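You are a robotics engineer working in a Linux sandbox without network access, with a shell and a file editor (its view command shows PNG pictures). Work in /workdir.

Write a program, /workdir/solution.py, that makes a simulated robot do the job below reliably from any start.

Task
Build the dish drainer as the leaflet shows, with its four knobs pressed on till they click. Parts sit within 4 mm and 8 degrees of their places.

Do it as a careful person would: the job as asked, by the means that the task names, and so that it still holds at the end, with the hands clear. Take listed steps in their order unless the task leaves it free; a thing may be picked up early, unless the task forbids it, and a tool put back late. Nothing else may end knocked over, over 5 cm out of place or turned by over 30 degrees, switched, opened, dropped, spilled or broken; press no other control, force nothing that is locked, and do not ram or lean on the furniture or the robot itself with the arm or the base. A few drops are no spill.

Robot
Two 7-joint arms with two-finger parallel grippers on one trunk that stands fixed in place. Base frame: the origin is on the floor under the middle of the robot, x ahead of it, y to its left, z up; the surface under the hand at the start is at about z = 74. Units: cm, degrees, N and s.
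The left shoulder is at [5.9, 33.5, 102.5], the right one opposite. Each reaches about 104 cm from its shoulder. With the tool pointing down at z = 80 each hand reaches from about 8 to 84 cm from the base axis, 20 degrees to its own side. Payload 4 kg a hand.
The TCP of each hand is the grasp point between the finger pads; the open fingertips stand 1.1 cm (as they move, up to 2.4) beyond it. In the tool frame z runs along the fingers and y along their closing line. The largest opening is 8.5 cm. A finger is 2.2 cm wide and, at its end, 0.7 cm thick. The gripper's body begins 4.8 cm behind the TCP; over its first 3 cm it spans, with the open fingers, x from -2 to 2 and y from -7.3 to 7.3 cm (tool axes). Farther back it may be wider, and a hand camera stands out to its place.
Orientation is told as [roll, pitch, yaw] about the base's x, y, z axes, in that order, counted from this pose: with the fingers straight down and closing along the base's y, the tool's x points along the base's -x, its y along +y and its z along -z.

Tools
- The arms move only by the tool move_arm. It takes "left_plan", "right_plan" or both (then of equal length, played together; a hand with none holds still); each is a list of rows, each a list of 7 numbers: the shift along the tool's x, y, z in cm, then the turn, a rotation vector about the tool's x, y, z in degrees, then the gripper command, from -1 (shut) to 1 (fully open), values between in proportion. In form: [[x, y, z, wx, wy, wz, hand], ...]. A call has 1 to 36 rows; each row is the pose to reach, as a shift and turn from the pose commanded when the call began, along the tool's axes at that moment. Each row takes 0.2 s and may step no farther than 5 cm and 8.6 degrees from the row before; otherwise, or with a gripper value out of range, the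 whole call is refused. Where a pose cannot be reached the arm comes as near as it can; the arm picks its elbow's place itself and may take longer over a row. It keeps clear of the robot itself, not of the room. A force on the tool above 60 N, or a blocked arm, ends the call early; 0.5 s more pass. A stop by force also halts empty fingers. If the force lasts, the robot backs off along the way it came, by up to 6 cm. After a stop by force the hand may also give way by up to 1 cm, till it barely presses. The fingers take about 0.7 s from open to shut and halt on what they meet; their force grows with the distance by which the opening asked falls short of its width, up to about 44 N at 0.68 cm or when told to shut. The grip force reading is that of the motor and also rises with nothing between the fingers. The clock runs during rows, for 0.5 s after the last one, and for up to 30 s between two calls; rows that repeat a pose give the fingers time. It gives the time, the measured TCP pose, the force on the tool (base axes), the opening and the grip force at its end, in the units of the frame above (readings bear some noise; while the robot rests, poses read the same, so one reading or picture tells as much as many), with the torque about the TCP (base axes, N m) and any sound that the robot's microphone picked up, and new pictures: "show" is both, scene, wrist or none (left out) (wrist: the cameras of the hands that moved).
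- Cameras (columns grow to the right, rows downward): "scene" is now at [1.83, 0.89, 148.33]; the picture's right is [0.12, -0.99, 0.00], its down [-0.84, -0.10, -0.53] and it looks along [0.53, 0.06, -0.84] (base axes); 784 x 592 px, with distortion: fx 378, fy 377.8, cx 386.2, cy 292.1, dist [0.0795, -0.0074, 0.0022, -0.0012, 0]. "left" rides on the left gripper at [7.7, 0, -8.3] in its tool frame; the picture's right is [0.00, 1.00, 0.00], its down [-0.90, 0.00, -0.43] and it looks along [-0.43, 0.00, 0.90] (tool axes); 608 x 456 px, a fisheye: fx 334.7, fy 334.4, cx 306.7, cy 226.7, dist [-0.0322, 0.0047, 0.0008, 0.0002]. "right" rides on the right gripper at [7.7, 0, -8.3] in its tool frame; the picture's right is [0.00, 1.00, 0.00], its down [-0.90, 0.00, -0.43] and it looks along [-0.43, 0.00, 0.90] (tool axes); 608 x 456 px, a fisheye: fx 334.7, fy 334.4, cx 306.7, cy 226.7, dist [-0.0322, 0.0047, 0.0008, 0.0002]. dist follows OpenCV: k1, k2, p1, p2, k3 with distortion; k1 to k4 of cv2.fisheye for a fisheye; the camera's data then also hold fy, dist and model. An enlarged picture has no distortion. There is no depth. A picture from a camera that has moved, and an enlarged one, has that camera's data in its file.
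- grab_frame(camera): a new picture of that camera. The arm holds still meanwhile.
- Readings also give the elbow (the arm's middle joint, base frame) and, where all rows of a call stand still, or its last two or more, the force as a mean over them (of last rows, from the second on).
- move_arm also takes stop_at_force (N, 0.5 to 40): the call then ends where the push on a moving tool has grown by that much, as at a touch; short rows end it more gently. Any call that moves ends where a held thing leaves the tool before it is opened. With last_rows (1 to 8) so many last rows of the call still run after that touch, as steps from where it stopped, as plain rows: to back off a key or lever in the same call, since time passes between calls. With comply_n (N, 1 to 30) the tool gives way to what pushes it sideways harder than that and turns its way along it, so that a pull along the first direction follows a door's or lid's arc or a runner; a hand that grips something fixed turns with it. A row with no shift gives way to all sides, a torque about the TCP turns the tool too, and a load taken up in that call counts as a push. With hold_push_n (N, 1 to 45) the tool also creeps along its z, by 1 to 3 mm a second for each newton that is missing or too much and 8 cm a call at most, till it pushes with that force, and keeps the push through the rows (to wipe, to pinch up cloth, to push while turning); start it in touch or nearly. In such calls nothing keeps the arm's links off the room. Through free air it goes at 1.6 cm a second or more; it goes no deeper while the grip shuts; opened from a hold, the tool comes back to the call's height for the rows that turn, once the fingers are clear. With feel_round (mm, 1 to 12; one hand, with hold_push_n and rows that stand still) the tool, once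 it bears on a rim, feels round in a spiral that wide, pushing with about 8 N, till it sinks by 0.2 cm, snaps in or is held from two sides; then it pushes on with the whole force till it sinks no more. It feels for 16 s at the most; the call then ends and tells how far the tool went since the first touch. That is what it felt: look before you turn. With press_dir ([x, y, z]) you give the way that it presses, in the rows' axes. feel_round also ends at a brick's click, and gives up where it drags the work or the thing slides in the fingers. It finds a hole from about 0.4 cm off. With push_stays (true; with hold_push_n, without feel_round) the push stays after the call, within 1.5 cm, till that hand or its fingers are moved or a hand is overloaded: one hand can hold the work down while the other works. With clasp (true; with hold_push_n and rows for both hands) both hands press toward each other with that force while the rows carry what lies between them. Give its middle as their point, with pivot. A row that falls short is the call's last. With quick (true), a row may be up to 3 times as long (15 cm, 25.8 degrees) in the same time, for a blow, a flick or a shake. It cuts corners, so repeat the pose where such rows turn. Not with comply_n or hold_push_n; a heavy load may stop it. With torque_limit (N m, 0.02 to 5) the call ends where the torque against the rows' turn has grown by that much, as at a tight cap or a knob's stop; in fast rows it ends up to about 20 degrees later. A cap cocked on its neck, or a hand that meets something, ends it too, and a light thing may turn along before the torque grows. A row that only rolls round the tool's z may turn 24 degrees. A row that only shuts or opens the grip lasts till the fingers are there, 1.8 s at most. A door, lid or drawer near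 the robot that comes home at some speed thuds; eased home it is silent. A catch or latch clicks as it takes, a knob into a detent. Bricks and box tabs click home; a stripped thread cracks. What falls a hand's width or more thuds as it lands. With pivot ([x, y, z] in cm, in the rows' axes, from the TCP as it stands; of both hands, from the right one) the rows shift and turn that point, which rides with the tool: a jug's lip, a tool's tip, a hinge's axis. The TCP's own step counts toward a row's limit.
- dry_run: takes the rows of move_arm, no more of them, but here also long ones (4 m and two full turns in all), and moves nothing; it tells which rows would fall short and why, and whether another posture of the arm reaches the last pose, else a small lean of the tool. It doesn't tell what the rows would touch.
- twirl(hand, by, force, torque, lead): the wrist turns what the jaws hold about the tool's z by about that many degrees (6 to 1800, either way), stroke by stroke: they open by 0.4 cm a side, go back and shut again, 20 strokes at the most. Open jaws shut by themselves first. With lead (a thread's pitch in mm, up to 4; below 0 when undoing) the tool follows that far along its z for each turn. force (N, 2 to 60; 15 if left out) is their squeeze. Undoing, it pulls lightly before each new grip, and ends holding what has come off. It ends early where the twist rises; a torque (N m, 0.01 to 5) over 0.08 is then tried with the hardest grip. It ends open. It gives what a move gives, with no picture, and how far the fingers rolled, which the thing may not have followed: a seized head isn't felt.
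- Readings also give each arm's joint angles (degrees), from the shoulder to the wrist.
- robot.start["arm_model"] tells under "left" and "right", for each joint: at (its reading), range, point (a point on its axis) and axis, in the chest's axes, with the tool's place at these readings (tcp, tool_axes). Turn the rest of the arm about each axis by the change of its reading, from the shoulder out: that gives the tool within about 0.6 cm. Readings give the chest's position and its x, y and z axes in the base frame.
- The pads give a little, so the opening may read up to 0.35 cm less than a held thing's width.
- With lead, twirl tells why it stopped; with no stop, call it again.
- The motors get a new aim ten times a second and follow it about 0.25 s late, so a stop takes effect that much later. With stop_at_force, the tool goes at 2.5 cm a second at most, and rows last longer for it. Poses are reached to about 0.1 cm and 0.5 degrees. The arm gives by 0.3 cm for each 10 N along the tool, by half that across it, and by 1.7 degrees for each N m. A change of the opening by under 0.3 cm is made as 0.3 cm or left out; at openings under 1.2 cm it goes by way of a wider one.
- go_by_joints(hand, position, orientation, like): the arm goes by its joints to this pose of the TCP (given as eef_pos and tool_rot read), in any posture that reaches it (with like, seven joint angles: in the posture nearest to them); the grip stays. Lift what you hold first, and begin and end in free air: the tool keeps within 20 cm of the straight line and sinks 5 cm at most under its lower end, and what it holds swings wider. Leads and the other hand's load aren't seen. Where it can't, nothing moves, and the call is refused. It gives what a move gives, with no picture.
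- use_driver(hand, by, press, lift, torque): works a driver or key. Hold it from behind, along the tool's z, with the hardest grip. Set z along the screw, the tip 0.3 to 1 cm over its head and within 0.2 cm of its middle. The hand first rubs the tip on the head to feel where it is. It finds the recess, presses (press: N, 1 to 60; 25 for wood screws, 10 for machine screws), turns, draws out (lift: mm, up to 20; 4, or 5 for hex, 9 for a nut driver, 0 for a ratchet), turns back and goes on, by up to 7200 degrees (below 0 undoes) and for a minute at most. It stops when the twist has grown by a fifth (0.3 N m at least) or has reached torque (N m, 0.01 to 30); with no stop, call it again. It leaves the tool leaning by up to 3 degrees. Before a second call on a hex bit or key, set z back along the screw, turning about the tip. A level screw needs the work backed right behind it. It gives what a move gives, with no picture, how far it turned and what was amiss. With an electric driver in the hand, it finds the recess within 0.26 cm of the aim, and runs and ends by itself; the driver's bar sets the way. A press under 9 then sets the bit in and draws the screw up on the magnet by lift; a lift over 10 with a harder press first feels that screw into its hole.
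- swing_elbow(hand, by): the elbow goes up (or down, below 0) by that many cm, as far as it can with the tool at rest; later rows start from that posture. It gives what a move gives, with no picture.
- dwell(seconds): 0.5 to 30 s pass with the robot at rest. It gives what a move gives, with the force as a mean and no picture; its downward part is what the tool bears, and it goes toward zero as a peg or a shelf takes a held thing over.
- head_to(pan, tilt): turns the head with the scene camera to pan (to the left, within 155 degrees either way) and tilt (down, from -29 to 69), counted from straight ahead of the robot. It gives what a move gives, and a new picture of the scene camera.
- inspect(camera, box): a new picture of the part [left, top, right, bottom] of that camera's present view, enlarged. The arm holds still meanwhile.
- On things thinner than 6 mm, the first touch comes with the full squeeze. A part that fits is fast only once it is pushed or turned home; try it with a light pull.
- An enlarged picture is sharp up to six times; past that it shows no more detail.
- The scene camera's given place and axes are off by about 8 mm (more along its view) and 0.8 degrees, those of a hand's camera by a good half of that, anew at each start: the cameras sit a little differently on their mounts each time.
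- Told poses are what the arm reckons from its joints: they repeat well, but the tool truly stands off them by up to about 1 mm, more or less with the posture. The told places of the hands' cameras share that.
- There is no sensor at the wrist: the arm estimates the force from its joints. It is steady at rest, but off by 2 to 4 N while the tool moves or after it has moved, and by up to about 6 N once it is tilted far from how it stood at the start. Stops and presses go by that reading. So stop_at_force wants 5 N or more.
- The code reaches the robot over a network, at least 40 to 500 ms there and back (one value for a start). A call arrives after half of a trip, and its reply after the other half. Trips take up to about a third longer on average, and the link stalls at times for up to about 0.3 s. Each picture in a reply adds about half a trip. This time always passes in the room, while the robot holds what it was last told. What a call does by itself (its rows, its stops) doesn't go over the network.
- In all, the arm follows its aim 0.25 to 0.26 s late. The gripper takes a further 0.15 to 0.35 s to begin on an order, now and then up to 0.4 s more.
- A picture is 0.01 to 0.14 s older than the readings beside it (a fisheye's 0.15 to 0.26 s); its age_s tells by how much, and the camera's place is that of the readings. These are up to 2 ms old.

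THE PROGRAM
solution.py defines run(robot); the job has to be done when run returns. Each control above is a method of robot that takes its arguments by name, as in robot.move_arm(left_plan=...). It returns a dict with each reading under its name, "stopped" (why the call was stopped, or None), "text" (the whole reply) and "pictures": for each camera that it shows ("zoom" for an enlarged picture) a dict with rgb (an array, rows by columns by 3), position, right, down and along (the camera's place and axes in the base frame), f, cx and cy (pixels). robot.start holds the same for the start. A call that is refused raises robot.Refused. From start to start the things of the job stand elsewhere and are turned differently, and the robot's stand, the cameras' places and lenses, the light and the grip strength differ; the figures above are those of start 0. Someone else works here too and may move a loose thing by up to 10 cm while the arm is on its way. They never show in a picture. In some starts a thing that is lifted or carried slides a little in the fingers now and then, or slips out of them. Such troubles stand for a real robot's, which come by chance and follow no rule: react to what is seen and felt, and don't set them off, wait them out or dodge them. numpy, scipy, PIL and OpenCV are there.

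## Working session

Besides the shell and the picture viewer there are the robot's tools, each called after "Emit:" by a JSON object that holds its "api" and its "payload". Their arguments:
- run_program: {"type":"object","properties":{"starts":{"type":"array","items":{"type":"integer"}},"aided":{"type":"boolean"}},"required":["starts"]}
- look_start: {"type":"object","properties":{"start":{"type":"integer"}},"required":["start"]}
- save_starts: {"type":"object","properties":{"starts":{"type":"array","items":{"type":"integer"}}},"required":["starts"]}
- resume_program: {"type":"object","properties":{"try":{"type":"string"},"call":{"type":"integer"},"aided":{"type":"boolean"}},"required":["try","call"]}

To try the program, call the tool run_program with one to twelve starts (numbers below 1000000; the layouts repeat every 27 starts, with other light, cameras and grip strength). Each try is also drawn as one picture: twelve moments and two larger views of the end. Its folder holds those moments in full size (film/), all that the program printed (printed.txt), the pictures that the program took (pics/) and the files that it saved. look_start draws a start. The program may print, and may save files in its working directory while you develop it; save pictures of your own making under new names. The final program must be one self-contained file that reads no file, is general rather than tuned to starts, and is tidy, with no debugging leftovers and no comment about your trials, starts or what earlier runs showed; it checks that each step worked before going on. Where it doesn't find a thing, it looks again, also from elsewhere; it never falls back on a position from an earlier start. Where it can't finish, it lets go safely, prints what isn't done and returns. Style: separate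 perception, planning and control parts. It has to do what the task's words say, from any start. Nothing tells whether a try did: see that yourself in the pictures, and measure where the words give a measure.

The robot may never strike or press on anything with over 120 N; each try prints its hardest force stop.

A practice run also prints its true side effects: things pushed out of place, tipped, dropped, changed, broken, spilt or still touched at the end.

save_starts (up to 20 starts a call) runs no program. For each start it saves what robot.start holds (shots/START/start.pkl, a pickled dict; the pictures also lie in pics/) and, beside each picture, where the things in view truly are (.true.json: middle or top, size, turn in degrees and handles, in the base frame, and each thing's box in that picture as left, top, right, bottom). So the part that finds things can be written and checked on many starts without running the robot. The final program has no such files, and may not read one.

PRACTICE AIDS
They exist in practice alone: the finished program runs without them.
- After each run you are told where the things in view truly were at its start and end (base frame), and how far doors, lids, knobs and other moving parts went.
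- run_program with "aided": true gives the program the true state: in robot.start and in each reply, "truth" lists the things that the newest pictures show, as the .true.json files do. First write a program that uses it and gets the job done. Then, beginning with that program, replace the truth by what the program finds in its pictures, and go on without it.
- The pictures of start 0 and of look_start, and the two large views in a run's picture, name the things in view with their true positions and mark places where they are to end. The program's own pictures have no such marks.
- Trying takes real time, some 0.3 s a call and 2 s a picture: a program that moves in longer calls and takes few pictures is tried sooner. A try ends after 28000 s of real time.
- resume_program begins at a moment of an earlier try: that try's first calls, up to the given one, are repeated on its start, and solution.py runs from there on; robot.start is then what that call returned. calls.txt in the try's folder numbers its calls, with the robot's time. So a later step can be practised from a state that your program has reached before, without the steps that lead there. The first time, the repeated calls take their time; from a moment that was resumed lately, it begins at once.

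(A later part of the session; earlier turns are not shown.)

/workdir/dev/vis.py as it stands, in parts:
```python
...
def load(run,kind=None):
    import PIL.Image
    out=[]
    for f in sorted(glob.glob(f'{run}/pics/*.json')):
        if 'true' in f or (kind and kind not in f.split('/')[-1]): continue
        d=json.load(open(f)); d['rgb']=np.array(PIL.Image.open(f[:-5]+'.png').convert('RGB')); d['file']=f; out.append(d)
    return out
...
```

```bash
cd /workdir; cat dev/base.py dev/vis.py dev/kin.py dev/list.py
```

```text
import numpy as np, cv2, time, pickle
from scipy.spatial.transform import Rotation as Rot, Slerp
R0=np.diag([-1.,1,-1])
def rpy(r,p,y): return Rot.from_euler('xyz',[r,p,y],degrees=True).as_matrix()@R0
class Rig:
    def __init__(s,robot):
        s.robot=robot; s.r=dict(robot.start); s.grip={'left':1,'right':1}; s.log=[]
    def take(s,r):
        s.r.update(r); s.last=r; s.log.append({k:v for k,v in r.items()}); return r
    def pose(s,h): return np.array(s.r[h+'_eef_pos']), rpy(*s.r[h+'_tool_rot'])
    def rows(s,h,p,R,g,step=3.,ang=7.):
        p0,Ra=s.pose(h); d=Ra.T@(np.array(p)-p0); w=Rot.from_matrix(Ra.T@R).as_rotvec(degrees=True)
        n=max(1,int(np.ceil(max(np.linalg.norm(d)/step,np.linalg.norm(w)/ang))))
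        return [[*(d*i/n),*(w*i/n),g] for i in range(1,n+1)]
    def go(s,h,p=None,R=None,g=None,step=3.,ang=7.,hold=0,**kw):
        if g is not None: s.grip[h]=g
        p0,Ra=s.pose(h)
        rows=s.rows(h,p0 if p is None else p,Ra if R is None else R,s.grip[h],step,ang)
        rows+= [rows[-1]]*hold
        t=time.time()
        r=s.take(s.robot.move_arm(**{h+'_plan':[[float(x) for x in q] for q in rows]},**kw))
        print(len(s.log),h[0],'aim',None if p is None else np.round(p,2),'got',r[h+'_eef_pos'],r[h+'_tool_rot'],'F',r[h+'_wrist_force'],'w',r[h+'_grip_width'],r[h+'_grasp_force'],[l[:90] for l in r['text'].split('\n') if not l.startswith(('left_','right_','time','chest','head','left joints','right joints'))] or '')
        return r
    def zoom(s,h,box):
        t=time.time()
        r=s.take(s.robot.inspect(camera=h,box=[int(b) for b in box])); return r
    def save(s):
        pickle.dump(s.log,open('log.pkl','wb'))
def cam_pose_for(target,dist,R):
    # tool position so that the hand camera looks at target from dist
    return np.array(target)-R@(np.array([7.7,0,-8.3])+dist*np.array([-.43,0,.903]))
def G(w): return float(np.clip(w/4.25-1,-1,1))
def fine(g,h,p,R,n=2):
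    for i in range(n):
        p0,Ra=g.pose(h)
        if np.linalg.norm(p0-p)<.025 and Rot.from_matrix(Ra.T@R).magnitude()<.002: break
        g.go(h,p,R,hold=1)
def zoomat(g,cam,P,half):
    if cam=='scene': pic=g.robot.start['pictures']['scene']; c=pic['position']; A=np.array([pic['right'],pic['down'],pic['along']]); q=A@(np.array(P)-c); u=q[:2]/q[2]; u=u*(1+.0795*(u@u))*pic['f']+[pic['cx'],pic['cy']]
    else:
        p,R=g.pose(cam); q=R.T@(np.array(P)-p)-[7.7,0,-8.3]; q=np.array([[0,1,0],[-.9025,0,-.4307],[-.4307,0,.9025]])@q; r=np.hypot(*q[:2]); t=np.arctan2(r,q[2]); u=q[:2]/r*t*(1-.032*t*t)*334.7+[306.7,226.7]
    g.zoom(cam,[max(0,u[0]-half),max(0,u[1]-half),u[0]+half,min(u[1]+half,592 if cam=='scene' else 456)])
def rz(a): return Rot.from_euler('z',a,degrees=True).as_matrix()
import numpy as np, cv2, pickle, json, glob
from scipy.spatial.transform import Rotation as Rot
from scipy.optimize import least_squares
from scipy.ndimage import map_coordinates
def unit(v): 
    v=np.asarray(v,float); return v/np.linalg.norm(v,axis=-1,keepdims=True)
class View:
    def __init__(s,pic,mount=None):
        s.pic=pic; s.rgb=pic['rgb']; s.p0=np.array(pic['position'],float)
        M=np.array([pic['right'],pic['down'],pic['along']],float).T
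        u,_,vt=np.linalg.svd(M); s.R0=u@vt
        s.f=np.array([pic['f'],pic.get('fy',pic['f'])]); s.c=np.array([pic['cx'],pic['cy']]); s.model=pic.get('model'); s.dist=np.array(pic.get('dist',[0]*5),float)
        s.set(np.zeros(6) if mount is None else mount)
        s.gray=cv2.GaussianBlur(np.log(s.rgb.astype(np.float32).mean(2)+20),(0,0),0.8)
    def set(s,m):
        s.p=s.p0+s.R0@m[:3]; s.R=s.R0@Rot.from_rotvec(m[3:6],degrees=True).as_matrix()
    def project(s,P):
        q=(np.asarray(P,float)-s.p)@s.R
        if s.model=='fisheye':
            r=np.hypot(q[...,0],q[...,1])+1e-9; t=np.arctan2(r,q[...,2]); k=s.dist
            d=t*(1+k[0]*t**2+k[1]*t**4+k[2]*t**6+k[3]*t**8); u=q[...,:2]*(d/r)[...,None]
        else:
            u=q[...,:2]/np.maximum(q[...,2:],1e-3)
            if s.model=='radial':
                k=s.dist; x,y=u[...,0],u[...,1]; r2=x*x+y*y; g=1+k[0]*r2+k[1]*r2**2+k[4]*r2**3
                u=np.stack([x*g+2*k[2]*x*y+k[3]*(r2+2*x*x),y*g+k[2]*(r2+2*y*y)+2*k[3]*x*y],-1)
        return u*s.f+s.c
    def ray(s,uv):
        uv=np.asarray(uv,float); K=np.array([[s.f[0],0,s.c[0]],[0,s.f[1],s.c[1]],[0,0,1]]); a=uv.reshape(-1,1,2)
        if s.model=='fisheye': u=cv2.fisheye.undistortPoints(a,K,s.dist[:4])
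        else: u=cv2.undistortPoints(a,K,s.dist)
        u=u.reshape(uv.shape); return unit(np.concatenate([u,np.ones(u.shape[:-1]+(1,))],-1)@s.R.T)
    def onz(s,uv,z):
        d=s.ray(uv); return s.p+d*((z-s.p[2])/d[...,2])[...,None]
def load(run,kind=None):
    import PIL.Image
    out=[]
    for f in sorted(glob.glob(f'{run}/pics/*.json')):
        if 'true' in f or (kind and kind not in f.split('/')[-1]): continue
        d=json.load(open(f)); d['rgb']=np.array(PIL.Image.open(f[:-5]+'.png').convert('RGB')); d['file']=f; out.append(d)
    return out
def topview(v,z,x0,x1,y0,y1,res):
    X,Y=np.meshgrid(np.arange(x1,x0,-res),np.arange(y1,y0,-res),indexing='ij')
    uv=v.project(np.stack([X,Y,np.full_like(X,z)],-1)).astype(np.float32)
    return cv2.remap(v.rgb,uv[...,0],uv[...,1],cv2.INTER_LINEAR)
def circle(c,r,n=24,ax=(1,0,0),ay=(0,1,0),a0=0,a1=2*np.pi):
    a=a0+(np.arange(n)+.5)/n*(a1-a0); o=np.cos(a)[:,None]*np.array(ax)+np.sin(a)[:,None]*np.array(ay)
    t=-np.sin(a)[:,None]*np.array(ax)+np.cos(a)[:,None]*np.array(ay)
    return np.array(c)+r*o,t,o
def search(v,P,T,O,pol,w,thr=0.02):
    uv=v.project(P); t=unit(v.project(P+.01*T)-uv); n=np.stack([t[:,1],-t[:,0]],1)
    n*=np.sign(((v.project(P+.01*O)-uv)*n).sum(1)+1e-12)[:,None]
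    s=np.arange(-w-1,w+1.01,.5); q=uv[:,None]+s[None,:,None]*n[:,None]
    I=np.mean([map_coordinates(v.gray,[q[...,1]+k*t[:,None,1],q[...,0]+k*t[:,None,0]],order=1,mode='nearest') for k in (-1,0,1)],0)
    G=I[:,2:]-I[:,:-2]; G=np.where(pol[:,None]==0,np.abs(G),G*pol[:,None]); s=s[1:-1]
    j=np.argmax(G[:,1:-1],1)+1; i=np.arange(len(P)); a,b,c=G[i,j-1],G[i,j],G[i,j+1]
    ok=(b>thr)&(b>=a)&(b>=c)&(uv[:,0]>2)&(uv[:,1]>2)&(uv[:,0]<v.rgb.shape[1]-3)&(uv[:,1]<v.rgb.shape[0]-3)
    d=s[j]+.5*np.clip(.5*(a-c)/np.minimum(a-2*b+c,-1e-9),-1,1)
    return uv+d[:,None]*n,n,ok
def draw(v,P,name,scale=1,e=None):
    im=cv2.resize(v.rgb[...,::-1].copy(),None,fx=scale,fy=scale,interpolation=cv2.INTER_CUBIC)
    for u in v.project(P):
        if np.all(np.abs(u)<5000): cv2.circle(im,tuple(np.round(((u+.5)*scale-.5)).astype(int)),0,(0,0,255),-1)
    if name: cv2.imwrite(name,im)
    return im
def tube(v,C,A,r):
    d=C-v.p; d=d-(d*A).sum(1,keepdims=True)*A; L=np.linalg.norm(d,axis=1,keepdims=True); u=d/L; k=np.minimum(r/L,.99); w=np.cross(A,u)*np.sqrt(1-k*k)
    N=np.vstack([-k*u+w,-k*u-w]); return np.vstack([C,C])+r*N,np.vstack([A,A]),N
def line(a,b,n,o):
    a,b=np.array(a,float),np.array(b,float); t=(np.arange(n)[:,None]+.5)/n
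    return a+t*(b-a),np.tile(unit(b-a),(n,1)),np.tile(np.array(o,float),(n,1))
def csearch(v,P,T,O,w,thr=0.02):
    if not hasattr(v,'lab'):
        L=np.log(cv2.GaussianBlur(v.rgb.astype(np.float32),(0,0),.8)+15); m=L.mean(2,keepdims=True); v.lab=m+2.5*(L-m)
    uv=v.project(P); t=unit(v.project(P+.01*T)-uv); n=np.stack([t[:,1],-t[:,0]],1)
    s=np.arange(-w-1,w+1.01,.5); q=(uv[:,None]+s[None,:,None]*n[:,None])
    I=np.mean([cv2.remap(v.lab,(q[...,0]+k*t[:,None,0]).astype('f'),(q[...,1]+k*t[:,None,1]).astype('f'),cv2.INTER_LINEAR,borderMode=cv2.BORDER_REPLICATE) for k in (-2,-1,0,1,2)],0)
    G=np.linalg.norm(I[:,2:]-I[:,:-2],axis=2)/1.7; s=s[1:-1]
    j=np.argmax(G[:,1:-1],1)+1; i=np.arange(len(P)); a,b,c=G[i,j-1],G[i,j],G[i,j+1]
    ok=(b>thr)&(b>=a)&(b>=c)&(uv[:,0]>2)&(uv[:,1]>2)&(uv[:,0]<v.rgb.shape[1]-3)&(uv[:,1]<v.rgb.shape[0]-3)
    d=s[j]+.5*np.clip(.5*(a-c)/np.minimum(a-2*b+c,-1e-9),-1,1)
    return uv+d[:,None]*n,n,ok
def cat(Q): return [np.vstack([q[k] for q in Q]) for k in range(3)]
def fit(V,model,d,widths,fixed=()):
    names=[k for k in d if k not in fixed]; x=np.array([d[k] for k in names],float); x0=x.copy()
    D=lambda x:{**d,**dict(zip(names,x))}
    for w in widths:
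        E=[csearch(v,*model(D(x),v),w) for v in V]
        def res(x): return np.concatenate([((v.project(model(D(x),v)[0])-e)*n).sum(1)[ok] for v,(e,n,ok) in zip(V,E)]+[.3*(x-x0)])
        s=least_squares(res,x,loss='cauchy',f_scale=max(.4,w/5),max_nfev=15); x=s.x
    print(len(s.fun),round(np.median(np.abs(s.fun)),2),{k:round(float(a),3) for k,a in zip(names,x)})
    return D(x)
def rz(a): return Rot.from_euler('z',a,degrees=True).as_matrix()
def place(Q,R,p): return Q[0]@R.T+p,Q[1]@R.T,Q[2]@R.T
def board(d):
    C=[]
    for a in (-1,1):
        for b in (-1,1): C+=[((a*13.8,b*9.2,77.8),.84,1,32),((a*13.8,b*9.2,77.8),1.26,-1,32)]
        for i in range(5): C+=[((1.0-i*3.2,a*4.8,77),.555,1,24),((1.0-i*3.2,a*4.8,77),.935,-1,24)]
        C+=[((8.3,a*3.6,76.6),2.86,1,48),((8.3,a*3.6,76.6),3.235,-1,48)]
    return *place(cat([circle(c,r,n) for c,r,p,n in C]),rz(d[2]),[d[0],d[1],d[3]]),np.concatenate([[p]*n for c,r,p,n in C])
def calib(pics,x):
    V=[View(p) for p in pics]; x=np.r_[x,0,np.zeros(6)]
    for w in (8,6,4,2,2):
        P,T,O,pol=board(x); E=[]
        for v in V: v.set(x[-6:]); E.append(search(v,P,T,O,pol,w,.03))
        def res(x):
            P=board(x)[0]; r=[]
            for v,(e,n,ok) in zip(V,E): v.set(x[-6:]); r.append(((v.project(P)-e)*n).sum(1)[ok])
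            return np.concatenate(r+[x[-6:]])
        s=least_squares(res,x,loss='cauchy',f_scale=max(.4,w/5)); x=s.x
    print(np.median(np.abs(s.fun)).round(3),np.round(x,3).tolist()); return x
import numpy as np,pickle
from scipy.spatial.transform import Rotation as Rot
class Kin:
    def __init__(s,start,h):
        m=start['arm_model'][h]; s.q0=np.array(m['at']); s.lim=np.array(m['range']); C=np.array(start['chest axes']).T; c=np.array(start['chest position'])
        s.P=np.array(m['point'])@C.T+c; s.A=np.array(m['axis'])@C.T; s.A/=np.linalg.norm(s.A,axis=1,keepdims=True)
        s.t=C@m['tcp']+c; s.R=C@np.array(m['tool_axes']).T
    def fk(s,q):
        R=np.eye(3); t=np.zeros(3); P=[];A=[]
        Rs=Rot.from_rotvec(s.A*np.radians(np.array(q)-s.q0)[:,None]).as_matrix()
        for i in range(7):
            P.append(R@s.P[i]+t); A.append(R@s.A[i]); t=t+R@(s.P[i]-Rs[i]@s.P[i]); R=R@Rs[i]
        return R@s.t+t,R@s.R,np.array(P),np.array(A)
if __name__=='__main__':
    st=pickle.load(open('../shots/0/start.pkl','rb'))
    for h in ('left','right'):
        k=Kin(st,h); p,R,P,A=k.fk(np.zeros(7)); print(p.round(2),R.round(3)); print(np.c_[P,A].round(2))
    L=pickle.load(open('../runs/006_start0/log.pkl','rb'))
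    for r in L[::6]:
        if 'time' in r:
            print([ (Kin(st,h).fk(r[h+'_joint angles'])[0]-r[h+'_eef_pos']).round(2) for h in ('left','right')])
import json,pickle,sys
for s in range(30):
    th={}
    for c in ['scene','left','right']:
        for t in json.load(open(f'shots/{s}/pics/000_{c}.true.json'))['things']:
            th[(t['name'],tuple(t['centre']))]=t
    st=pickle.load(open(f'shots/{s}/start.pkl','rb'))
    print('START',s,st['left_eef_pos'],st['right_eef_pos'],st['head pan, tilt'], st['left_tool_rot'])
    for n in sorted(set(k[0] for k in th)):
        print('   ',n,' '.join(f"{tuple(t['centre'])}y{t['yaw']:.0f}t{t['tilt']}" for k,t in sorted(th.items()) if k[0]==n), set(tuple(t['size']) for k,t in th.items() if k[0]==n))
```

View /workdir/start0/pics/000_scene.png

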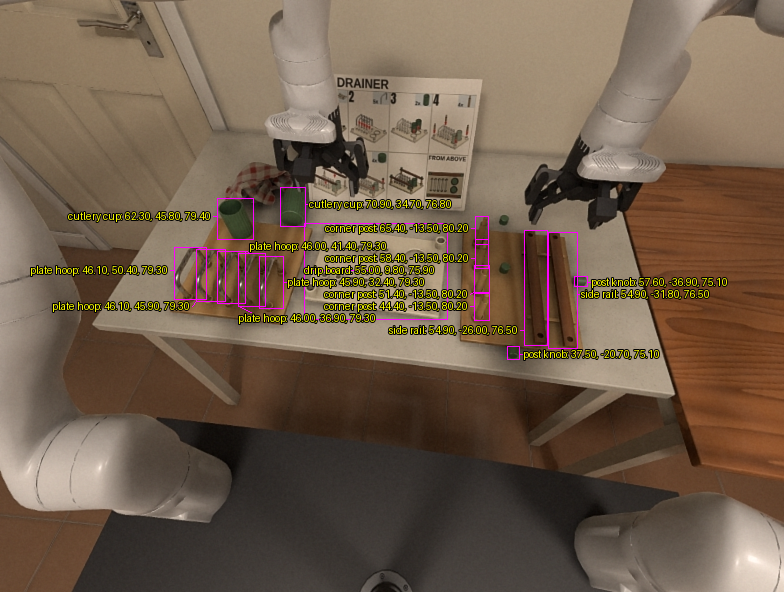

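```bash
cd /workdir; python3 dev/list.py | cut -c1-260 | grep -v "plate hoop\|corner post" | head -150; cat shots/0/pics/000_scene.true.json | head -60
```

```text
START 0 [51.33, 17.75, 102.98] [49.55, -22.21, 101.93] [6.8, 57.7] [0.0, -0.1, 0.0]
    cutlery cup (62.3, 45.8, 79.4)y126t0 (70.9, 34.7, 76.8)y-82t90 {(5.6, 5.6, 8.5)}
    drip board (55.0, 9.8, 75.9)y-92t0 {(31.0, 22.0, 3.8)}
    post knob (37.5, -20.7, 75.1)y79t86 (57.6, -36.9, 75.1)y-11t86 {(2.2, 2.2, 1.8)}
    side rail (54.9, -31.8, 76.5)y0t0 (54.9, -26.0, 76.5)y0t0 {(30.6, 2.4, 1.0)}
START 1 [42.55, 17.39, 108.31] [47.91, -25.72, 105.93] [16.9, 64.5] [0.0, 0.0, 0.0]
    cutlery cup (44.4, 31.6, 79.4)y153t0 (49.8, 51.3, 79.4)y-129t0 {(5.6, 5.6, 8.5)}
    drip board (41.4, 9.0, 75.9)y-90t0 {(31.0, 22.0, 3.8)}
    post knob (19.9, -4.2, 74.9)y24t0 (29.3, -8.3, 75.1)y-36t90 {(2.2, 2.2, 1.8)}
    side rail (39.9, -31.8, 76.5)y0t0 (39.9, -26.0, 76.5)y0t0 {(30.6, 2.4, 1.0)}
START 2 [42.19, 18.29, 107.17] [47.32, -26.77, 100.47] [11.7, 64.6] [0.0, 0.0, 0.0]
    cutlery cup (32.7, 57.5, 78.2)y124t0 (53.8, 29.2, 79.4)y36t0 {(5.6, 5.6, 8.5)}
    drip board (48.0, 7.6, 75.9)y-93t0 {(31.0, 22.0, 3.8)}
    post knob (28.0, 10.8, 74.9)y-25t0 (43.3, -40.7, 74.9)y172t0 {(2.2, 2.2, 1.8)}
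    side rail (44.8, -32.2, 76.5)y-1t0 (44.8, -26.4, 76.5)y-1t0 {(30.6, 2.4, 1.0)}
START 3 [51.02, 18.6, 103.53] [45.76, -29.35, 106.73] [4.9, 68.7] [0.0, 0.0, 0.0]
    cutlery cup (53.8, 33.4, 79.4)y45t0 (56.2, 50.9, 78.2)y-60t0 {(5.6, 5.6, 8.5)}
    drip board (50.9, 4.2, 75.9)y-96t0 {(31.0, 22.0, 3.8)}
    post knob (33.0, -11.9, 74.9)y44t0 (68.2, -24.4, 74.9)y-157t0 {(2.2, 2.2, 1.8)}
    side rail (49.9, -36.8, 76.5)y0t0 (49.9, -31.0, 76.5)y0t0 {(30.6, 2.4, 1.0)}
START 4 [45.15, 8.7, 105.35] [43.23, -32.92, 106.46] [1.2, 57.2] [0.0, 0.0, 0.0]
    cutlery cup (40.0, 46.7, 78.2)y-19t0 (57.9, 37.9, 79.4)y-49t0 {(5.6, 5.6, 8.5)}
    drip board (49.8, -1.9, 75.9)y-94t0 {(31.0, 22.0, 3.8)}
    post knob (32.6, -2.6, 74.9)y-168t0 (34.0, -25.2, 76.1)y36t0 {(2.2, 2.2, 1.8)}
    side rail (49.9, -41.8, 76.5)y0t0 (49.9, -36.0, 76.5)y0t0 {(30.6, 2.4, 1.0)}
START 5 [51.58, 17.15, 98.18] [47.03, -27.27, 106.31] [7.6, 57.0] [0.0, 0.0, 0.1]
    cutlery cup (45.5, 53.9, 78.2)y46t0 (62.2, 38.3, 79.4)y-46t0 {(5.6, 5.6, 8.5)}
    drip board (58.4, 4.3, 75.9)y-83t0 {(31.0, 22.0, 3.8)}
    post knob (35.1, -26.4, 74.9)y136t0 (37.1, 2.2, 74.9)y83t0 {(2.2, 2.2, 1.8)}
    side rail (55.1, -36.4, 76.5)y0t0 (55.1, -30.6, 76.5)y0t0 {(30.6, 2.4, 1.0)}
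START 6 [43.35, 15.48, 106.59] [51.49, -17.4, 103.03] [5.7, 52.4] [0.0, 0.0, 0.0]
    cutlery cup (66.3, 30.2, 79.4)y74t0 (70.3, 52.4, 79.4)y100t0 {(5.6, 5.6, 8.5)}
    drip board (61.3, 8.5, 75.9)y-88t0 {(31.0, 22.0, 3.8)}
    post knob (44.5, -1.6, 74.9)y-39t0 (46.0, 6.8, 74.9)y-115t0 {(2.2, 2.2, 1.8)}
    side rail (59.6, -25.9, 76.5)y0t0 (59.7, -31.7, 76.5)y0t0 {(30.6, 2.4, 1.0)}
START 7 [48.41, 24.68, 99.0] [43.3, -15.4, 105.69] [5.0, 63.5] [0.0, 0.0, 0.0]
    cutlery cup (53.6, 33.9, 79.4)y-63t0 (60.4, 53.3, 79.4)y180t0 {(5.6, 5.6, 8.5)}
    drip board (50.9, 9.6, 75.9)y-93t0 {(31.0, 22.0, 3.8)}
    post knob (35.6, 10.2, 74.9)y-92t0 (43.5, -37.2, 74.9)y-88t0 {(2.2, 2.2, 1.8)}
    side rail (49.9, -31.8, 76.5)y0t0 (49.9, -26.0, 76.5)y0t0 {(30.6, 2.4, 1.0)}
START 8 [51.69, 16.73, 101.49] [47.36, -26.67, 106.02] [12.9, 64.8] [0.0, 0.0, 0.0]
    cutlery cup (36.1, 52.7, 78.2)y100t0 (50.6, 34.6, 79.4)y-7t0 {(5.6, 5.6, 8.5)}
    drip board (44.6, 4.0, 75.9)y-91t0 {(31.0, 22.0, 3.8)}
    post knob (24.0, -23.2, 74.9)y-77t180 (25.0, -18.9, 74.9)y-28t0 {(2.2, 2.2, 1.8)}
    side rail (44.9, -36.8, 76.5)y0t0 (44.9, -31.0, 76.5)y0t0 {(30.6, 2.4, 1.0)}
START 9 [45.38, 7.38, 106.64] [45.23, -30.24, 107.77] [-2.6, 54.2] [0.0, 0.0, 0.1]
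    cutlery cup (62.7, 19.7, 79.4)y-19t0 (65.4, 38.9, 79.4)y79t0 {(5.6, 5.6, 8.5)}
    drip board (54.5, -1.5, 75.9)y-90t0 {(31.0, 22.0, 3.8)}
    post knob (40.3, -6.8, 74.9)y60t0 (47.7, -22.2, 76.1)y-9t0 {(2.2, 2.2, 1.8)}
    side rail (54.9, -41.8, 76.5)y0t0 (54.9, -36.0, 76.5)y0t0 {(30.6, 2.4, 1.0)}
START 10 [37.59, -1.08, 101.68] [49.39, -51.97, 98.87] [-1.8, 62.6] [0.0, 0.0, 0.1]
    cutlery cup (36.0, 42.4, 78.2)y-139t0 (50.8, 46.0, 76.7)y180t90 {(5.6, 5.6, 8.5)}
    drip board (41.5, -5.6, 75.9)y-83t0 {(31.0, 22.0, 3.8)}
    post knob (22.5, -15.8, 74.9)y-146t0 (25.2, -9.0, 74.9)y-57t0 {(2.2, 2.2, 1.8)}
    side rail (39.9, -46.8, 76.5)y0t0 (39.9, -41.0, 76.5)y0t0 {(30.6, 2.4, 1.0)}
START 11 [51.23, 18.15, 104.24] [49.32, -22.87, 100.18] [12.7, 58.0] [0.0, 0.0, 0.0]
    cutlery cup (32.3, 34.7, 78.8)y-159t14 (45.0, 58.0, 78.2)y1t0 {(5.6, 5.6, 8.5)}
    drip board (52.2, 10.4, 75.9)y-91t0 {(31.0, 22.0, 3.8)}
    post knob (34.6, -5.4, 74.9)y-11t0 (36.1, -20.5, 76.1)y142t0 {(2.2, 2.2, 1.8)}
    side rail (49.9, -31.8, 76.5)y0t0 (49.9, -26.0, 76.5)y0t0 {(30.6, 2.4, 1.0)}
START 12 [43.59, 14.56, 107.27] [48.76, -24.06, 99.13] [12.1, 57.9] [0.0, 0.0, 0.0]
    cutlery cup (37.7, 56.5, 78.2)y-175t0 (55.0, 32.4, 79.4)y77t0 {(5.6, 5.6, 8.5)}
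    drip board (53.3, 8.5, 75.9)y-84t0 {(31.0, 22.0, 3.8)}
    post knob (36.9, 13.1, 74.9)y167t0 (46.1, -38.7, 74.9)y-61t0 {(2.2, 2.2, 1.8)}
    side rail (49.9, -31.8, 76.5)y0t0 (49.9, -26.0, 76.5)y0t0 {(30.6, 2.4, 1.0)}
START 13 [45.71, 5.09, 101.54] [43.52, -32.65, 106.11] [4.5, 60.2] [0.1, 0.0, 0.1]
    cutlery cup (36.7, 48.2, 78.2)y46t0 (47.1, 27.5, 79.4)y131t0 {(5.6, 5.6, 8.5)}
    drip board (41.1, -2.0, 75.9)y-86t0 {(31.0, 22.0, 3.8)}
    post knob (20.7, -19.6, 74.9)y-178t0 (26.2, -15.2, 74.9)y-36t180 {(2.2, 2.2, 1.8)}
    side rail (39.9, -41.8, 76.5)y0t0 (39.9, -36.0, 76.5)y0t0 {(30.6, 2.4, 1.0)}
START 14 [51.11, 18.45, 100.61] [43.16, -15.82, 108.51] [17.1, 57.3] [0.0, 0.0, 0.0]
    cutlery cup (32.7, 57.7, 78.2)y52t0 (57.0, 45.8, 79.4)y-107t0 {(5.6, 5.6, 8.5)}
    drip board (52.9, 10.2, 75.9)y-87t0 {(31.0, 22.0, 3.8)}
    post knob (30.3, 4.1, 74.9)y129t0 (55.0, -37.4, 74.9)y-170t0 {(2.2, 2.2, 1.8)}
    side rail (49.9, -31.8, 76.5)y0t0 (49.9, -26.0, 76.5)y0t0 {(30.6, 2.4, 1.0)}
START 15 [44.76, 10.55, 108.51] [48.62, -24.3, 99.72] [10.1, 68.8] [0.0, 0.0, 0.1]
    cutlery cup (37.7, 52.8, 78.2)y166t0 (43.0, 32.7, 79.4)y50t0 {(5.6, 5.6, 8.5)}
    drip board (42.4, 5.0, 75.9)y-90t0 {(31.0, 22.0, 3.8)}
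    post knob (38.9, -11.9, 74.9)y-123t180 (57.5, -26.3, 75.1)y-75t86 {(2.2, 2.2, 1.8)}
    side rail (39.7, -30.8, 76.5)y1t0 (39.8, -36.6, 76.5)y1t0 {(30.6, 2.4, 1.0)}
START 16 [37.56, 1.99, 99.24] [41.68, -34.94, 107.46] [-1.8, 57.7] [0.0, 0.0, 0.0]
    cutlery cup (41.2, 43.1, 78.8)y-132t14 (55.2, 43.1, 78.8)y124t14 {(5.6, 5.6, 8.5)}
    drip board (51.3, -5.6, 75.9)y-92t0 {(31.0, 22.0, 3.8)}
    post knob (31.8, -14.4, 74.9)y169t0 (44.1, -54.2, 74.9)y70t0 {(2.2, 2.2, 1.8)}
    side rail (49.9, -46.8, 76.5)y0t0 (49.9, -41.0, 76.5)y0t0 {(30.6, 2.4, 1.0)}
START 17 [44.97, 9.48, 106.51] [45.11, -30.26, 105.0] [10.1, 51.9] [0.0, 0.0, 0.0]
    cutlery cup (47.6, 53.3, 78.2)y-110t0 (68.1, 30.9, 79.4)y-75t0 {(5.6, 5.6, 8.5)}
    drip board (60.1, 3.5, 75.9)y-88t0 {(31.0, 22.0, 3.8)}
    post knob (44.5, -5.2, 74.9)y-125t0 (60.5, -42.4, 75.1)y1t86 {(2.2, 2.2, 1.8)}
    side rail (59.9, -36.8, 76.5)y0t0 (59.9, -31.0, 76.5)y0t0 {(30.6, 2.4, 1.0)}
START 18 [37.39, 4.03, 101.87] [49.08, -38.84, 108.8] [2.6, 60.7] [0.0, 0.0, 0.0]
    cutlery cup (28.5, 5.5, 78.2)y-129t0 (52.6, 41.0, 79.4)y22t0 {(5.6, 5.6, 8.5)}
    drip board (47.8, -1.5, 75.9)y-92t0 {(31.0, 22.0, 3.8)}
    post knob (26.9, -19.3, 75.1)y-128t90 (28.1, -11.2, 74.9)y42t0 {(2.2, 2.2, 1.8)}
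    side rail (45.4, -35.6, 76.5)y2t0 (45.7, -41.4, 76.5)y2t0 {(30.6, 2.4, 1.0)}
START 19 [52.39, 14.51, 98.29] [52.78, -31.0, 99.75] [9.3, 56.6] [-0.1, 0.0, 0.1]
    cutlery cup (37.4, 53.5, 78.2)y34t0 (55.8, 46.1, 79.4)y-14t0 {(5.6, 5.6, 8.5)}
    drip board (45.8, 4.1, 75.9)y-97t0 {(31.0, 22.0, 3.8)}
    post knob (28.2, -4.5, 74.9)y160t0 (41.0, -25.5, 76.1)y-19t0 {(2.2, 2.2, 1.8)}
    side rail (44.6, -37.2, 76.5)y0t0 (44.6, -31.4, 76.5)y0t0 {(30.6, 2.4, 1.0)}
START 20 [44.0, 13.3, 104.25] [47.25, -26.78, 108.68] [6.3, 56.1] [0.0, 0.0, 0.1]
    cutlery cup (34.8, 24.1, 78.2)y-4t0 (55.1, 30.7, 79.4)y106t0 {(5.6, 5.6, 8.5)}
    drip board (52.5, 7.2, 75.9)y-91t0 {(31.0, 22.0, 3.8)}
    post knob (30.9, -1.6, 74.9)y-157t0 (40.7, -18.2, 76.1)y-109t0 {(2.2, 2.2, 1.8)}
    side rail (49.9, -31.8, 76.5)y0t0 (49.9, -26.0, 76.5)y0t0 {(30.6, 2.4, 1.0)}
START 21 [43.04, 16.16, 107.46] [49.33, -22.99, 106.81] [6.6, 53.4] [0.0, 0.0, 0.1]
    cutlery cup (37.7, 17.2, 78.2)y98t0 (64.8, 50.1, 78.8)y-8t16 {(5.6, 5.6, 8.5)}
    drip board (55.7, 4.6, 75.9)y-87t0 {(31.0, 22.0, 3.8)}
    post knob (62.0, -16.9, 76.1)y-88t0 (67.7, -13.6, 75.1)y169t86 {(2.2, 2.2, 1.8)}
    side rail (54.9, -36.8, 76.5)y0t0 (54.9, -31.0, 76.5)y0t0 {(30.6, 2.4, 1.0)}
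START 22 [45.06, 9.18, 108.75] [50.33, -37.42, 100.33] [-0.2, 58.3] [0.0, 0.0, 0.0]
    cutlery cup (55.8, 20.2, 79.4)y64t0 (56.7, 40.6, 79.4)y40t0 {(5.6, 5.6, 8.5)}
    drip board (51.2, -2.3, 75.9)y-89t0 {(31.0, 22.0, 3.8)}
    post knob (33.5, -11.1, 74.9)y-156t0 (36.8, -5.2, 74.9)y-94t0 {(2.2, 2.2, 1.8)}
    side rail (49.9, -41.8, 76.5)y0t0 (49.9, -36.0, 76.5)y0t0 {(30.6, 2.4, 1.0)}
START 23 [37.31, 4.86, 103.39] [47.11, -33.16, 107.39] [5.0, 55.9] [0.0, 0.0, 0.1]
    cutlery cup (42.7, 45.3, 78.2)y-99t0 (60.6, 27.9, 79.4)y-54t0 {(5.6, 5.6, 8.5)}
    drip board (51.2, -1.6, 75.9)y-88t0 {(31.0, 22.0, 3.8)}
    post knob (36.5, -10.5, 74.9)y120t0 (62.1, -27.9, 76.1)y-64t0 {(2.2, 2.2, 1.8)}
    side rail (50.4, -36.2, 76.5)y2t0 (50.6, -42.0, 76.5)y2t0 {(30.6, 2.4, 1.0)}
START 24 [50.5, 20.07, 100.45] [51.15, -18.44, 103.53] [9.1, 54.8] [0.0, 0.0, 0.0]
    cutlery cup (58.2, 51.8, 79.4)y85t0 (59.5, 31.9, 79.4)y-156t0 {(5.6, 5.6, 8.5)}
    drip board (54.8, 8.6, 75.9)y-87t0 {(31.0, 22.0, 3.8)}
    post knob (39.1, -17.4, 76.1)y-70t0 (74.3, -16.0, 74.9)y-111t0 {(2.2, 2.2, 1.8)}
    side rail (54.9, -31.8, 76.5)y0t0 (54.9, -26.0, 76.5)y0t0 {(30.6, 2.4, 1.0)}
START 25 [49.79, 21.77, 103.1] [52.58, -24.62, 101.72] [18.1, 61.4] [0.0, 0.0, 0.1]
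    cutlery cup (32.3, 57.4, 78.8)y-50t14 (49.0, 58.0, 78.8)y37t15 {(5.6, 5.6, 8.5)}
    drip board (41.7, 8.8, 75.9)y-98t0 {(31.0, 22.0, 3.8)}
    post knob (21.6, -9.5, 75.1)y-134t90 (32.5, -20.1, 76.1)y-105t0 {(2.2, 2.2, 1.8)}
    side rail (39.9, -31.9, 76.5)y-1t0 (39.9, -26.1, 76.5)y-1t0 {(30.6, 2.4, 1.0)}
START 26 [57.35, 5.58, 105.41] [50.48, -41.43, 100.17] [-1.4, 62.1] [0.0, 0.0, 0.0]
    cutlery cup (46.3, 38.2, 79.4)y38t0 (53.5, 22.2, 79.4)y-96t0 {(5.6, 5.6, 8.5)}
    drip board (39.2, -1.2, 75.9)y-88t0 {(31.0, 22.0, 3.8)}
    post knob (20.1, -33.5, 74.9)y108t0 (55.6, -24.4, 76.1)y43t0 {(2.2, 2.2, 1.8)}
    side rail (39.9, -41.8, 76.5)y0t0 (39.9, -36.0, 76.5)y0t0 {(30.6, 2.4, 1.0)}
START 27 [48.47, 24.53, 106.68] [43.08, -16.01, 108.2] [8.1, 53.6] [0.0, 0.0, 0.0]
    cutlery cup (62.3, 45.8, 79.4)y126t0 (70.9, 34.7, 76.8)y-82t90 {(5.6, 5.6, 8.5)}
    drip board (55.0, 9.8, 75.9)y-92t0 {(31.0, 22.0, 3.8)}
    post knob (37.5, -20.7, 75.1)y79t86 (57.6, -36.9, 75.1)y-11t86 {(2.2, 2.2, 1.8)}
    side rail (54.9, -31.8, 76.5)y0t0 (54.9, -26.0, 76.5)y0t0 {(30.6, 2.4, 1.0)}
START 28 [49.92, 21.4, 101.16] [48.07, -25.41, 105.82] [10.7, 60.4] [0.0, 0.0, 0.0]
    cutlery cup (44.4, 31.6, 79.4)y153t0 (49.8, 51.3, 79.4)y-129t0 {(5.6, 5.6, 8.5)}
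    drip board (41.4, 9.0, 75.9)y-90t0 {(31.0, 22.0, 3.8)}
    post knob (19.9, -4.2, 74.9)y24t0 (29.3, -8.3, 75.1)y-36t90 {(2.2, 2.2, 1.8)}
    side rail (39.9, -31.8, 76.5)y0t0 (39.9, -26.0, 76.5)y0t0 {(30.6, 2.4, 1.0)}
START 29 [50.54, 20.06, 98.37] [47.89, -25.75, 104.93] [11.8, 59.0] [0.0, -0.2, 0.3]
    cutlery cup (32.7, 57.5, 78.2)y124t0 (53.8, 29.2, 79.4)y36t0 {(5.6, 5.6, 8.5)}
    drip board (48.0, 7.6, 75.9)y-93t0 {(31.0, 22.0, 3.8)}
    post knob (28.0, 10.8, 74.9)y-25t0 (43.3, -40.7, 74.9)y172t0 {(2.2, 2.2, 1.8)}
    side rail (44.8, -32.2, 76.5)y-1t0 (44.8, -26.4, 76.5)y-1t0 {(30.6, 2.4, 1.0)}
{"time_s": 0.0, "things": [{"name": "drip board", "centre": [55.0, 9.8, 75.9], "size": [31.0, 22.0, 3.8], "yaw": -92.0, "tilt": 0, "foot_top_z": [74.0, 77.8], "box": [304, 223, 447, 319]}, {"name": "plate hoop", "centre": [46.1, 50.4, 79.3], "size": [1.0, 10.8, 8.1], "yaw": -91.0, "tilt": 0, "foot_top_z": [75.2, 83.3], "box": [174, 247, 206, 299]}, {"name": "plate hoop", "centre": [46.1, 45.9, 79.3], "size": [1.0, 10.8, 8.1], "yaw": -91.0, "tilt": 0, "foot_top_z": [75.2, 83.3], "box": [196, 249, 225, 301]}, {"name": "plate hoop", "centre": [46.0, 41.4, 79.3], "size": [1.0, 10.8, 8.1], "yaw": -91.0, "tilt": 0, "foot_top_z": [75.2, 83.3], "box": [217, 251, 245, 303]}, {"name": "plate hoop", "centre": [46.0, 36.9, 79.3], "size": [1.0, 10.8, 8.1], "yaw": -91.0, "tilt": 0, "foot_top_z": [75.2, 83.3], "box": [238, 253, 265, 306]}, {"name": "plate hoop", "centre": [45.9, 32.4, 79.3], "size": [1.0, 10.8, 8.1], "yaw": -91.0, "tilt": 0, "foot_top_z": [75.2, 83.3], "box": [259, 256, 283, 308]}, {"name": "cutlery cup", "centre": [62.3, 45.8, 79.4], "size": [5.6, 5.6, 8.5], "yaw": 126.0, "tilt": 0, "foot_top_z": [75.2, 83.7], "box": [217, 198, 253, 239]}, {"name": "cutlery cup", "centre":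 [70.9, 34.7, 76.8], "size": [5.6, 5.6, 8.5], "yaw": -82.0, "tilt": 90, "foot_top_z": [73.2, 80.4], "box": [280, 187, 305, 226]}, {"name": "corner post", "centre": [44.4, -13.5, 80.2], "size": [1.6, 1.6, 10.0], "yaw": -90.0, "tilt": 0, "foot_top_z": [75.2, 85.2], "box": [474, 293, 489, 320]}, {"name": "corner post", "centre": [51.4, -13.5, 80.2], "size": [1.6, 1.6, 10.0], "yaw": -90.0, "tilt": 0, "foot_top_z": [75.2, 85.2], "box": [474, 265, 489, 292]}, {"name": "corner post", "centre": [58.4, -13.5, 80.2], "size": [1.6, 1.6, 10.0], "yaw": -90.0, "tilt": 0, "foot_top_z": [75.2, 85.2], "box": [475, 239, 488, 268]}, {"name": "corner post", "centre": [65.4, -13.5, 80.2], "size": [1.6, 1.6, 10.0], "yaw": -90.0, "tilt": 0, "foot_top_z": [75.2, 85.2], "box": [475, 216, 488, 244]}, {"name": "side rail", "centre": [54.9, -26.0, 76.5], "size": [30.6, 2.4, 1.0], "yaw": 0.0, "tilt": 0, "foot_top_z": [76.0, 77.0], "box": [524, 230, 547, 345]}, {"name": "side rail", "centre": [54.9, -31.8, 76.5], "size": [30.6, 2.4, 1.0], "yaw": 0.0, "tilt": 0, "foot_top_z": [76.0, 77.0], "box": [548, 232, 577, 348]}, {"name": "post knob", "centre": [57.6, -36.9, 75.1], "size": [2.2, 2.2, 1.8], "yaw": -11.0, "tilt": 86, "foot_top_z": [73.6, 76.6], "box": [574, 276, 587, 286]}, {"name": "post knob", "centre": [37.5, -20.7, 75.1], "size": [2.2, 2.2, 1.8], "yaw": 79.0, "tilt": 86, "foot_top_z": [73.6, 76.6], "box": [507, 346, 519, 359]}]}
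```

```bash
cd /workdir; cat solution.py; python3 - <<'E'
import pickle
st=pickle.load(open('shots/0/start.pkl','rb'))
for k,v in st.items():
    if k=='pictures':
        for c,p in v.items(): print(c,{a:(b if a!='rgb' else b.shape) for a,b in p.items()})
    else: print(k,repr(v)[:1500])
E
```

```text
import numpy as np, cv2, time, pickle
from scipy.spatial.transform import Rotation as Rot, Slerp
R0=np.diag([-1.,1,-1])
def rpy(r,p,y): return Rot.from_euler('xyz',[r,p,y],degrees=True).as_matrix()@R0
class Rig:
    def __init__(s,robot):
        s.robot=robot; s.r=dict(robot.start); s.grip={'left':1,'right':1}; s.log=[]
    def take(s,r):
        s.r.update(r); s.last=r; s.log.append({k:v for k,v in r.items()}); return r
    def pose(s,h): return np.array(s.r[h+'_eef_pos']), rpy(*s.r[h+'_tool_rot'])
    def rows(s,h,p,R,g,step=3.,ang=7.):
        p0,Ra=s.pose(h); d=Ra.T@(np.array(p)-p0); w=Rot.from_matrix(Ra.T@R).as_rotvec(degrees=True)
        n=max(1,int(np.ceil(max(np.linalg.norm(d)/step,np.linalg.norm(w)/ang))))
        return [[*(d*i/n),*(w*i/n),g] for i in range(1,n+1)]
    def go(s,h,p=None,R=None,g=None,step=3.,ang=7.,hold=0,**kw):
        if g is not None: s.grip[h]=g
        p0,Ra=s.pose(h)
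        rows=s.rows(h,p0 if p is None else p,Ra if R is None else R,s.grip[h],step,ang)
        rows+= [rows[-1]]*hold
        t=time.time()
        r=s.take(s.robot.move_arm(**{h+'_plan':[[float(x) for x in q] for q in rows]},**kw))
        print(len(s.log),h[0],'aim',None if p is None else np.round(p,2),'got',r[h+'_eef_pos'],r[h+'_tool_rot'],'F',r[h+'_wrist_force'],'w',r[h+'_grip_width'],r[h+'_grasp_force'],[l[:90] for l in r['text'].split('\n') if not l.startswith(('left_','right_','time','chest','head','left joints','right joints'))] or '')
        return r
    def zoom(s,h,box):
        t=time.time()
        r=s.take(s.robot.inspect(camera=h,box=[int(b) for b in box])); return r
    def save(s):
        pickle.dump(s.log,open('log.pkl','wb'))
def cam_pose_for(target,dist,R):
    # tool position so that the hand camera looks at target from dist
    return np.array(target)-R@(np.array([7.7,0,-8.3])+dist*np.array([-.43,0,.903]))
def G(w): return float(np.clip(w/4.25-1,-1,1))
def fine(g,h,p,R,n=2):
    for i in range(n):
        p0,Ra=g.pose(h)
        if np.linalg.norm(p0-p)<.025 and Rot.from_matrix(Ra.T@R).magnitude()<.002: break
        g.go(h,p,R,hold=1)
def zoomat(g,cam,P,half):
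    if cam=='scene': pic=g.robot.start['pictures']['scene']; c=pic['position']; A=np.array([pic['right'],pic['down'],pic['along']]); q=A@(np.array(P)-c); u=q[:2]/q[2]; u=u*(1+.0795*(u@u))*pic['f']+[pic['cx'],pic['cy']]
    else:
        p,R=g.pose(cam); q=R.T@(np.array(P)-p)-[7.7,0,-8.3]; q=np.array([[0,1,0],[-.9025,0,-.4307],[-.4307,0,.9025]])@q; r=np.hypot(*q[:2]); t=np.arctan2(r,q[2]); u=q[:2]/r*t*(1-.032*t*t)*334.7+[306.7,226.7]
    g.zoom(cam,[max(0,u[0]-half),max(0,u[1]-half),u[0]+half,min(u[1]+half,592 if cam=='scene' else 456)])
def rz(a): return Rot.from_euler('z',a,degrees=True).as_matrix()
def run(robot):
    g=Rig(robot); g.grip['left']=G(2.2); robot.start['pictures']=robot.grab_frame(camera='scene')['pictures']
    BB={'left':(np.array([54.857,9.805,0]),rz(-92.11)),'right':(np.array([54.861,9.928,0]),rz(-92.0))}
    def carry(h,S,Rs,T,Rt,w,up,pre,push=10,tag='',fr=True):
        print(tag); S=np.array(S,float)
        g.go(h,[*g.pose(h)[0][:2],99]); g.go(h,[*S[:2],99],Rs,G(w)); g.go(h,S+[0,0,3],Rs); g.go(h,S,Rs,step=1); g.go(h,g=-1)
        g.go(h,[*S[:2],up],Rs,step=2); g.zoom(h,[157,150,457,450])
        g.go(h,[*T[:2],up],Rt); g.go(h,T+[0,0,pre],Rt); fine(g,h,T+[0,0,pre],Rt,1)
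        zoomat(g,'scene',T+[0,0,-3],80)
        g.go(h,T-[0,0,.4],Rt,step=.3,stop_at_force=8)
        if fr and g.pose(h)[0][2]>T[2]+.25: g.go(h,hold=3,hold_push_n=push,feel_round=4)
        if not fr:
            g.go(h,hold=10,hold_push_n=12); g.go(h,hold=10,hold_push_n=30)
        g.go(h,g=G(w)); g.go(h,g.pose(h)[0]+[0,0,8])
    B,RB=BB['left']
    carry('left',[62.3,45.84,82.5],rpy(0,0,0),B+RB@[8.3,3.6,82.9],rpy(0,0,-2),7.2,97,1.8,tag='CUP')
    carry('left',[44.35,-13.5,83],rpy(0,0,0),B+RB@[-13.8,9.2,83.4],rpy(0,0,-2),3.5,97,3,tag='POST')
    carry('left',[51.35,-13.5,83],rpy(0,0,0),B+RB@[-13.8,-9.2,83.4]+[0,.2,0],rpy(0,0,-2),3.5,97,3,tag='POST off')
    g.go('left',[45,42,105])
    B,RB=BB['right']
    carry('right',[58.34,-13.36,83],rpy(0,0,0),B+RB@[13.8,9.2,83.4],rpy(0,0,-2),3.5,97,3,tag='POST')
    carry('right',[65.34,-13.36,83],rpy(0,0,0),B+RB@[13.8,-9.2,83.4]+[.2,0,0],rpy(0,0,-2),3.5,97,3,tag='POST off')
    carry('right',[54.85+3,-25.86,78.2],rpy(0,0,0),B+RB@[3,9.2,85.6],rpy(0,0,-92),4,92,3,tag='RAIL')
    carry('right',[54.85,-31.7,78.2],rpy(0,0,0),B+RB@[0,-9.2,85.6]+[.1,.1,0],rpy(0,0,-92),4,92,3,tag='RAIL')
    carry('right',[58.38,-19.55,78],rpy(0,0,0),B+RB@[13.8,9.2,87.2],rpy(0,0,-2),4,93,2,tag='KNOB',fr=False)
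    carry('right',[75.08,-20.26,76.8],rpy(0,0,0),B+RB@[13.8,-9.2,87.2]+[.1,0,0],rpy(0,0,-2),4,93,2,tag='KNOB',fr=False)
    g.go('right',[45,-35,105])
    zoomat(g,'scene',B+[0,0,80],85)
    g.save()
stopped None
text 'time: 0.0\nleft_eef_pos: [51.33, 17.75, 102.98]\nleft_tool_rot: [0.0, -0.1, 0.0]\nleft_wrist_force: [0.0, 0.0, 0.0]\nleft_wrist_torque: [0.0, 0.0, 0.0]\nleft_grip_width: 8.53\nleft_grasp_force: 0.1\nleft_joint angles: [-7.1, 30.0, -43.1, 77.7, 20.4, 80.0, 144.5]\nleft_elbow: [26.4, 36.32, 139.11]\nright_eef_pos: [49.55, -22.21, 101.93]\nright_tool_rot: [0.1, 0.0, 0.1]\nright_wrist_force: [0.0, 0.0, 0.0]\nright_wrist_torque: [0.0, 0.0, 0.0]\nright_grip_width: 8.53\nright_grasp_force: 0.1\nright_joint angles: [-19.8, 29.6, -53.8, 84.9, 24.1, 77.7, 144.5]\nright_elbow: [24.89, -40.62, 139.31]\nchest position: [-0.0, 0.01, 102.48]\nchest axes: [[1.0, 0.0004, 0.0], [-0.0004, 1.0, 0.0], [0.0, 0.0, 1.0]]\nhead pan, tilt: [6.8, 57.7]'
time 0.0
left_eef_pos [51.33, 17.75, 102.98]
left_tool_rot [0.0, -0.1, 0.0]
left_wrist_force [0.0, 0.0, 0.0]
left_wrist_torque [0.0, 0.0, 0.0]
left_grip_width 8.53
left_grasp_force 0.1
left_joint angles [-7.1, 30.0, -43.1, 77.7, 20.4, 80.0, 144.5]
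left_elbow [26.4, 36.32, 139.11]
right_eef_pos [49.55, -22.21, 101.93]
right_tool_rot [0.1, 0.0, 0.1]
right_wrist_force [0.0, 0.0, 0.0]
right_wrist_torque [0.0, 0.0, 0.0]
right_grip_width 8.53
right_grasp_force 0.1
right_joint angles [-19.8, 29.6, -53.8, 84.9, 24.1, 77.7, 144.5]
right_elbow [24.89, -40.62, 139.31]
chest position [-0.0, 0.01, 102.48]
chest axes [[1.0, 0.0004, 0.0], [-0.0004, 1.0, 0.0], [0.0, 0.0, 1.0]]
head pan, tilt [6.8, 57.7]
scene {'position': array([  1.83,   0.89, 148.33]), 'right': array([ 0.1196, -0.9928,  0.    ]), 'down': array([-0.8389, -0.1011, -0.5348]), 'along': array([ 0.531,  0.064, -0.845]), 'f': 378.0, 'cx': 386.2, 'cy': 292.1, 'fy': 377.8, 'dist': array([ 0.0795, -0.0074,  0.0022, -0.0012,  0.    ]), 'model': 'radial', 'age_s': 0.045, 'rgb': (592, 784, 3)}
right {'position': array([ 41.88, -22.14, 110.13]), 'right': array([-3.1e-03,  1.0e+00, -8.0e-04]), 'down': array([0.903 , 0.0032, 0.4297]), 'along': array([ 4.297e-01,  6.000e-04, -9.030e-01]), 'f': 334.7, 'cx': 306.7, 'cy': 226.7, 'fy': 334.4, 'dist': array([-0.0322,  0.0047,  0.0008,  0.0002]), 'model': 'fisheye', 'age_s': 0.195, 'rgb': (456, 608, 3)}
left {'position': array([ 43.54,  17.8 , 111.32]), 'right': array([-6.0e-04,  1.0e+00, -1.1e-03]), 'down': array([0.9023, 0.0011, 0.4311]), 'along': array([ 4.311e-01, -8.000e-04, -9.023e-01]), 'f': 334.7, 'cx': 306.7, 'cy': 226.7, 'fy': 334.4, 'dist': array([-0.0322,  0.0047,  0.0008,  0.0002]), 'model': 'fisheye', 'age_s': 0.21, 'rgb': (456, 608, 3)}
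arm_model {'left': {'at': [-7.09, 30.04, -43.08, 77.67, 20.39, 80.01, 144.5], 'range': [[-175.0, 175.0], [-126.0, 126.0], [-175.0, 175.0], [2.0, 145.0], [-175.0, 175.0], [-117.0, 117.0], [-175.0, 175.0]], 'point': [[6.0, 33.0, -12.84], [5.93, 33.53, 0.0], [16.31, 35.47, 18.21], [26.44, 36.26, 36.64], [42.83, 23.81, 33.27], [51.31, 17.73, 31.44], [51.33, 17.73, 14.7]], 'axis': [[0.0, 0.0, -1.0], [-0.1234, 0.9924, 0.0], [0.4967, 0.0618, 0.8657], [0.4966, 0.7978, -0.3419], [0.8015, -0.5727, -0.1723], [0.5816, 0.8135, 0.0015], [0.0018, 0.0006, -1.0]], 'slides': [False, False, False, False, False, False, False], 'tcp': [51.35, 17.73, 0.49], 'tool_axes': [[-1.0, 0.0011, -0.0018], [0.0011, 1.0, 0.0006], [0.0018, 0.0006, -1.0]]}, 'right': {'at': [-19.81, 29.62, -53.8, 84.9, 24.05, 77.65, 144.53], 'range': [[-175.0, 175.0], [-126.0, 126.0], [-175.0, 175.0], [2.0, 145.0], [-175.0, 175.0], [-117.0, 117.0], [-175.0, 175.0]], 'point': [[6.0, -33.0, -12.84], [5.82, -33.51, 0.0], [15.39, -37.63, 18.29], [24.88, -40.65, 36.83], [41.15, -28.3, 32.64], [49.56, -22.27, 30.37], [49.55, -22.24, 13.63]], 'axis': [[0.0, 0.0, 1.0], [0.3389, 0.9408, 0.0], [-0.4651, 0.1675, -0.8693], [-0.4599, 0.7934, 0.3989], [-0.7948, -0.568, 0.2135], [-0.5813, 0.8137, 0.0008], [0.0002, -0.0009, 1.0]], 'slides': [False, False, False, False, False, False, False], 'tcp': [49.54, -22.23, -0.58], 'tool_axes': [[-1.0, -0.0012, 0.0002], [-0.0012, 1.0, 0.0009], [-0.0002, 0.0009, -1.0]]}}
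```

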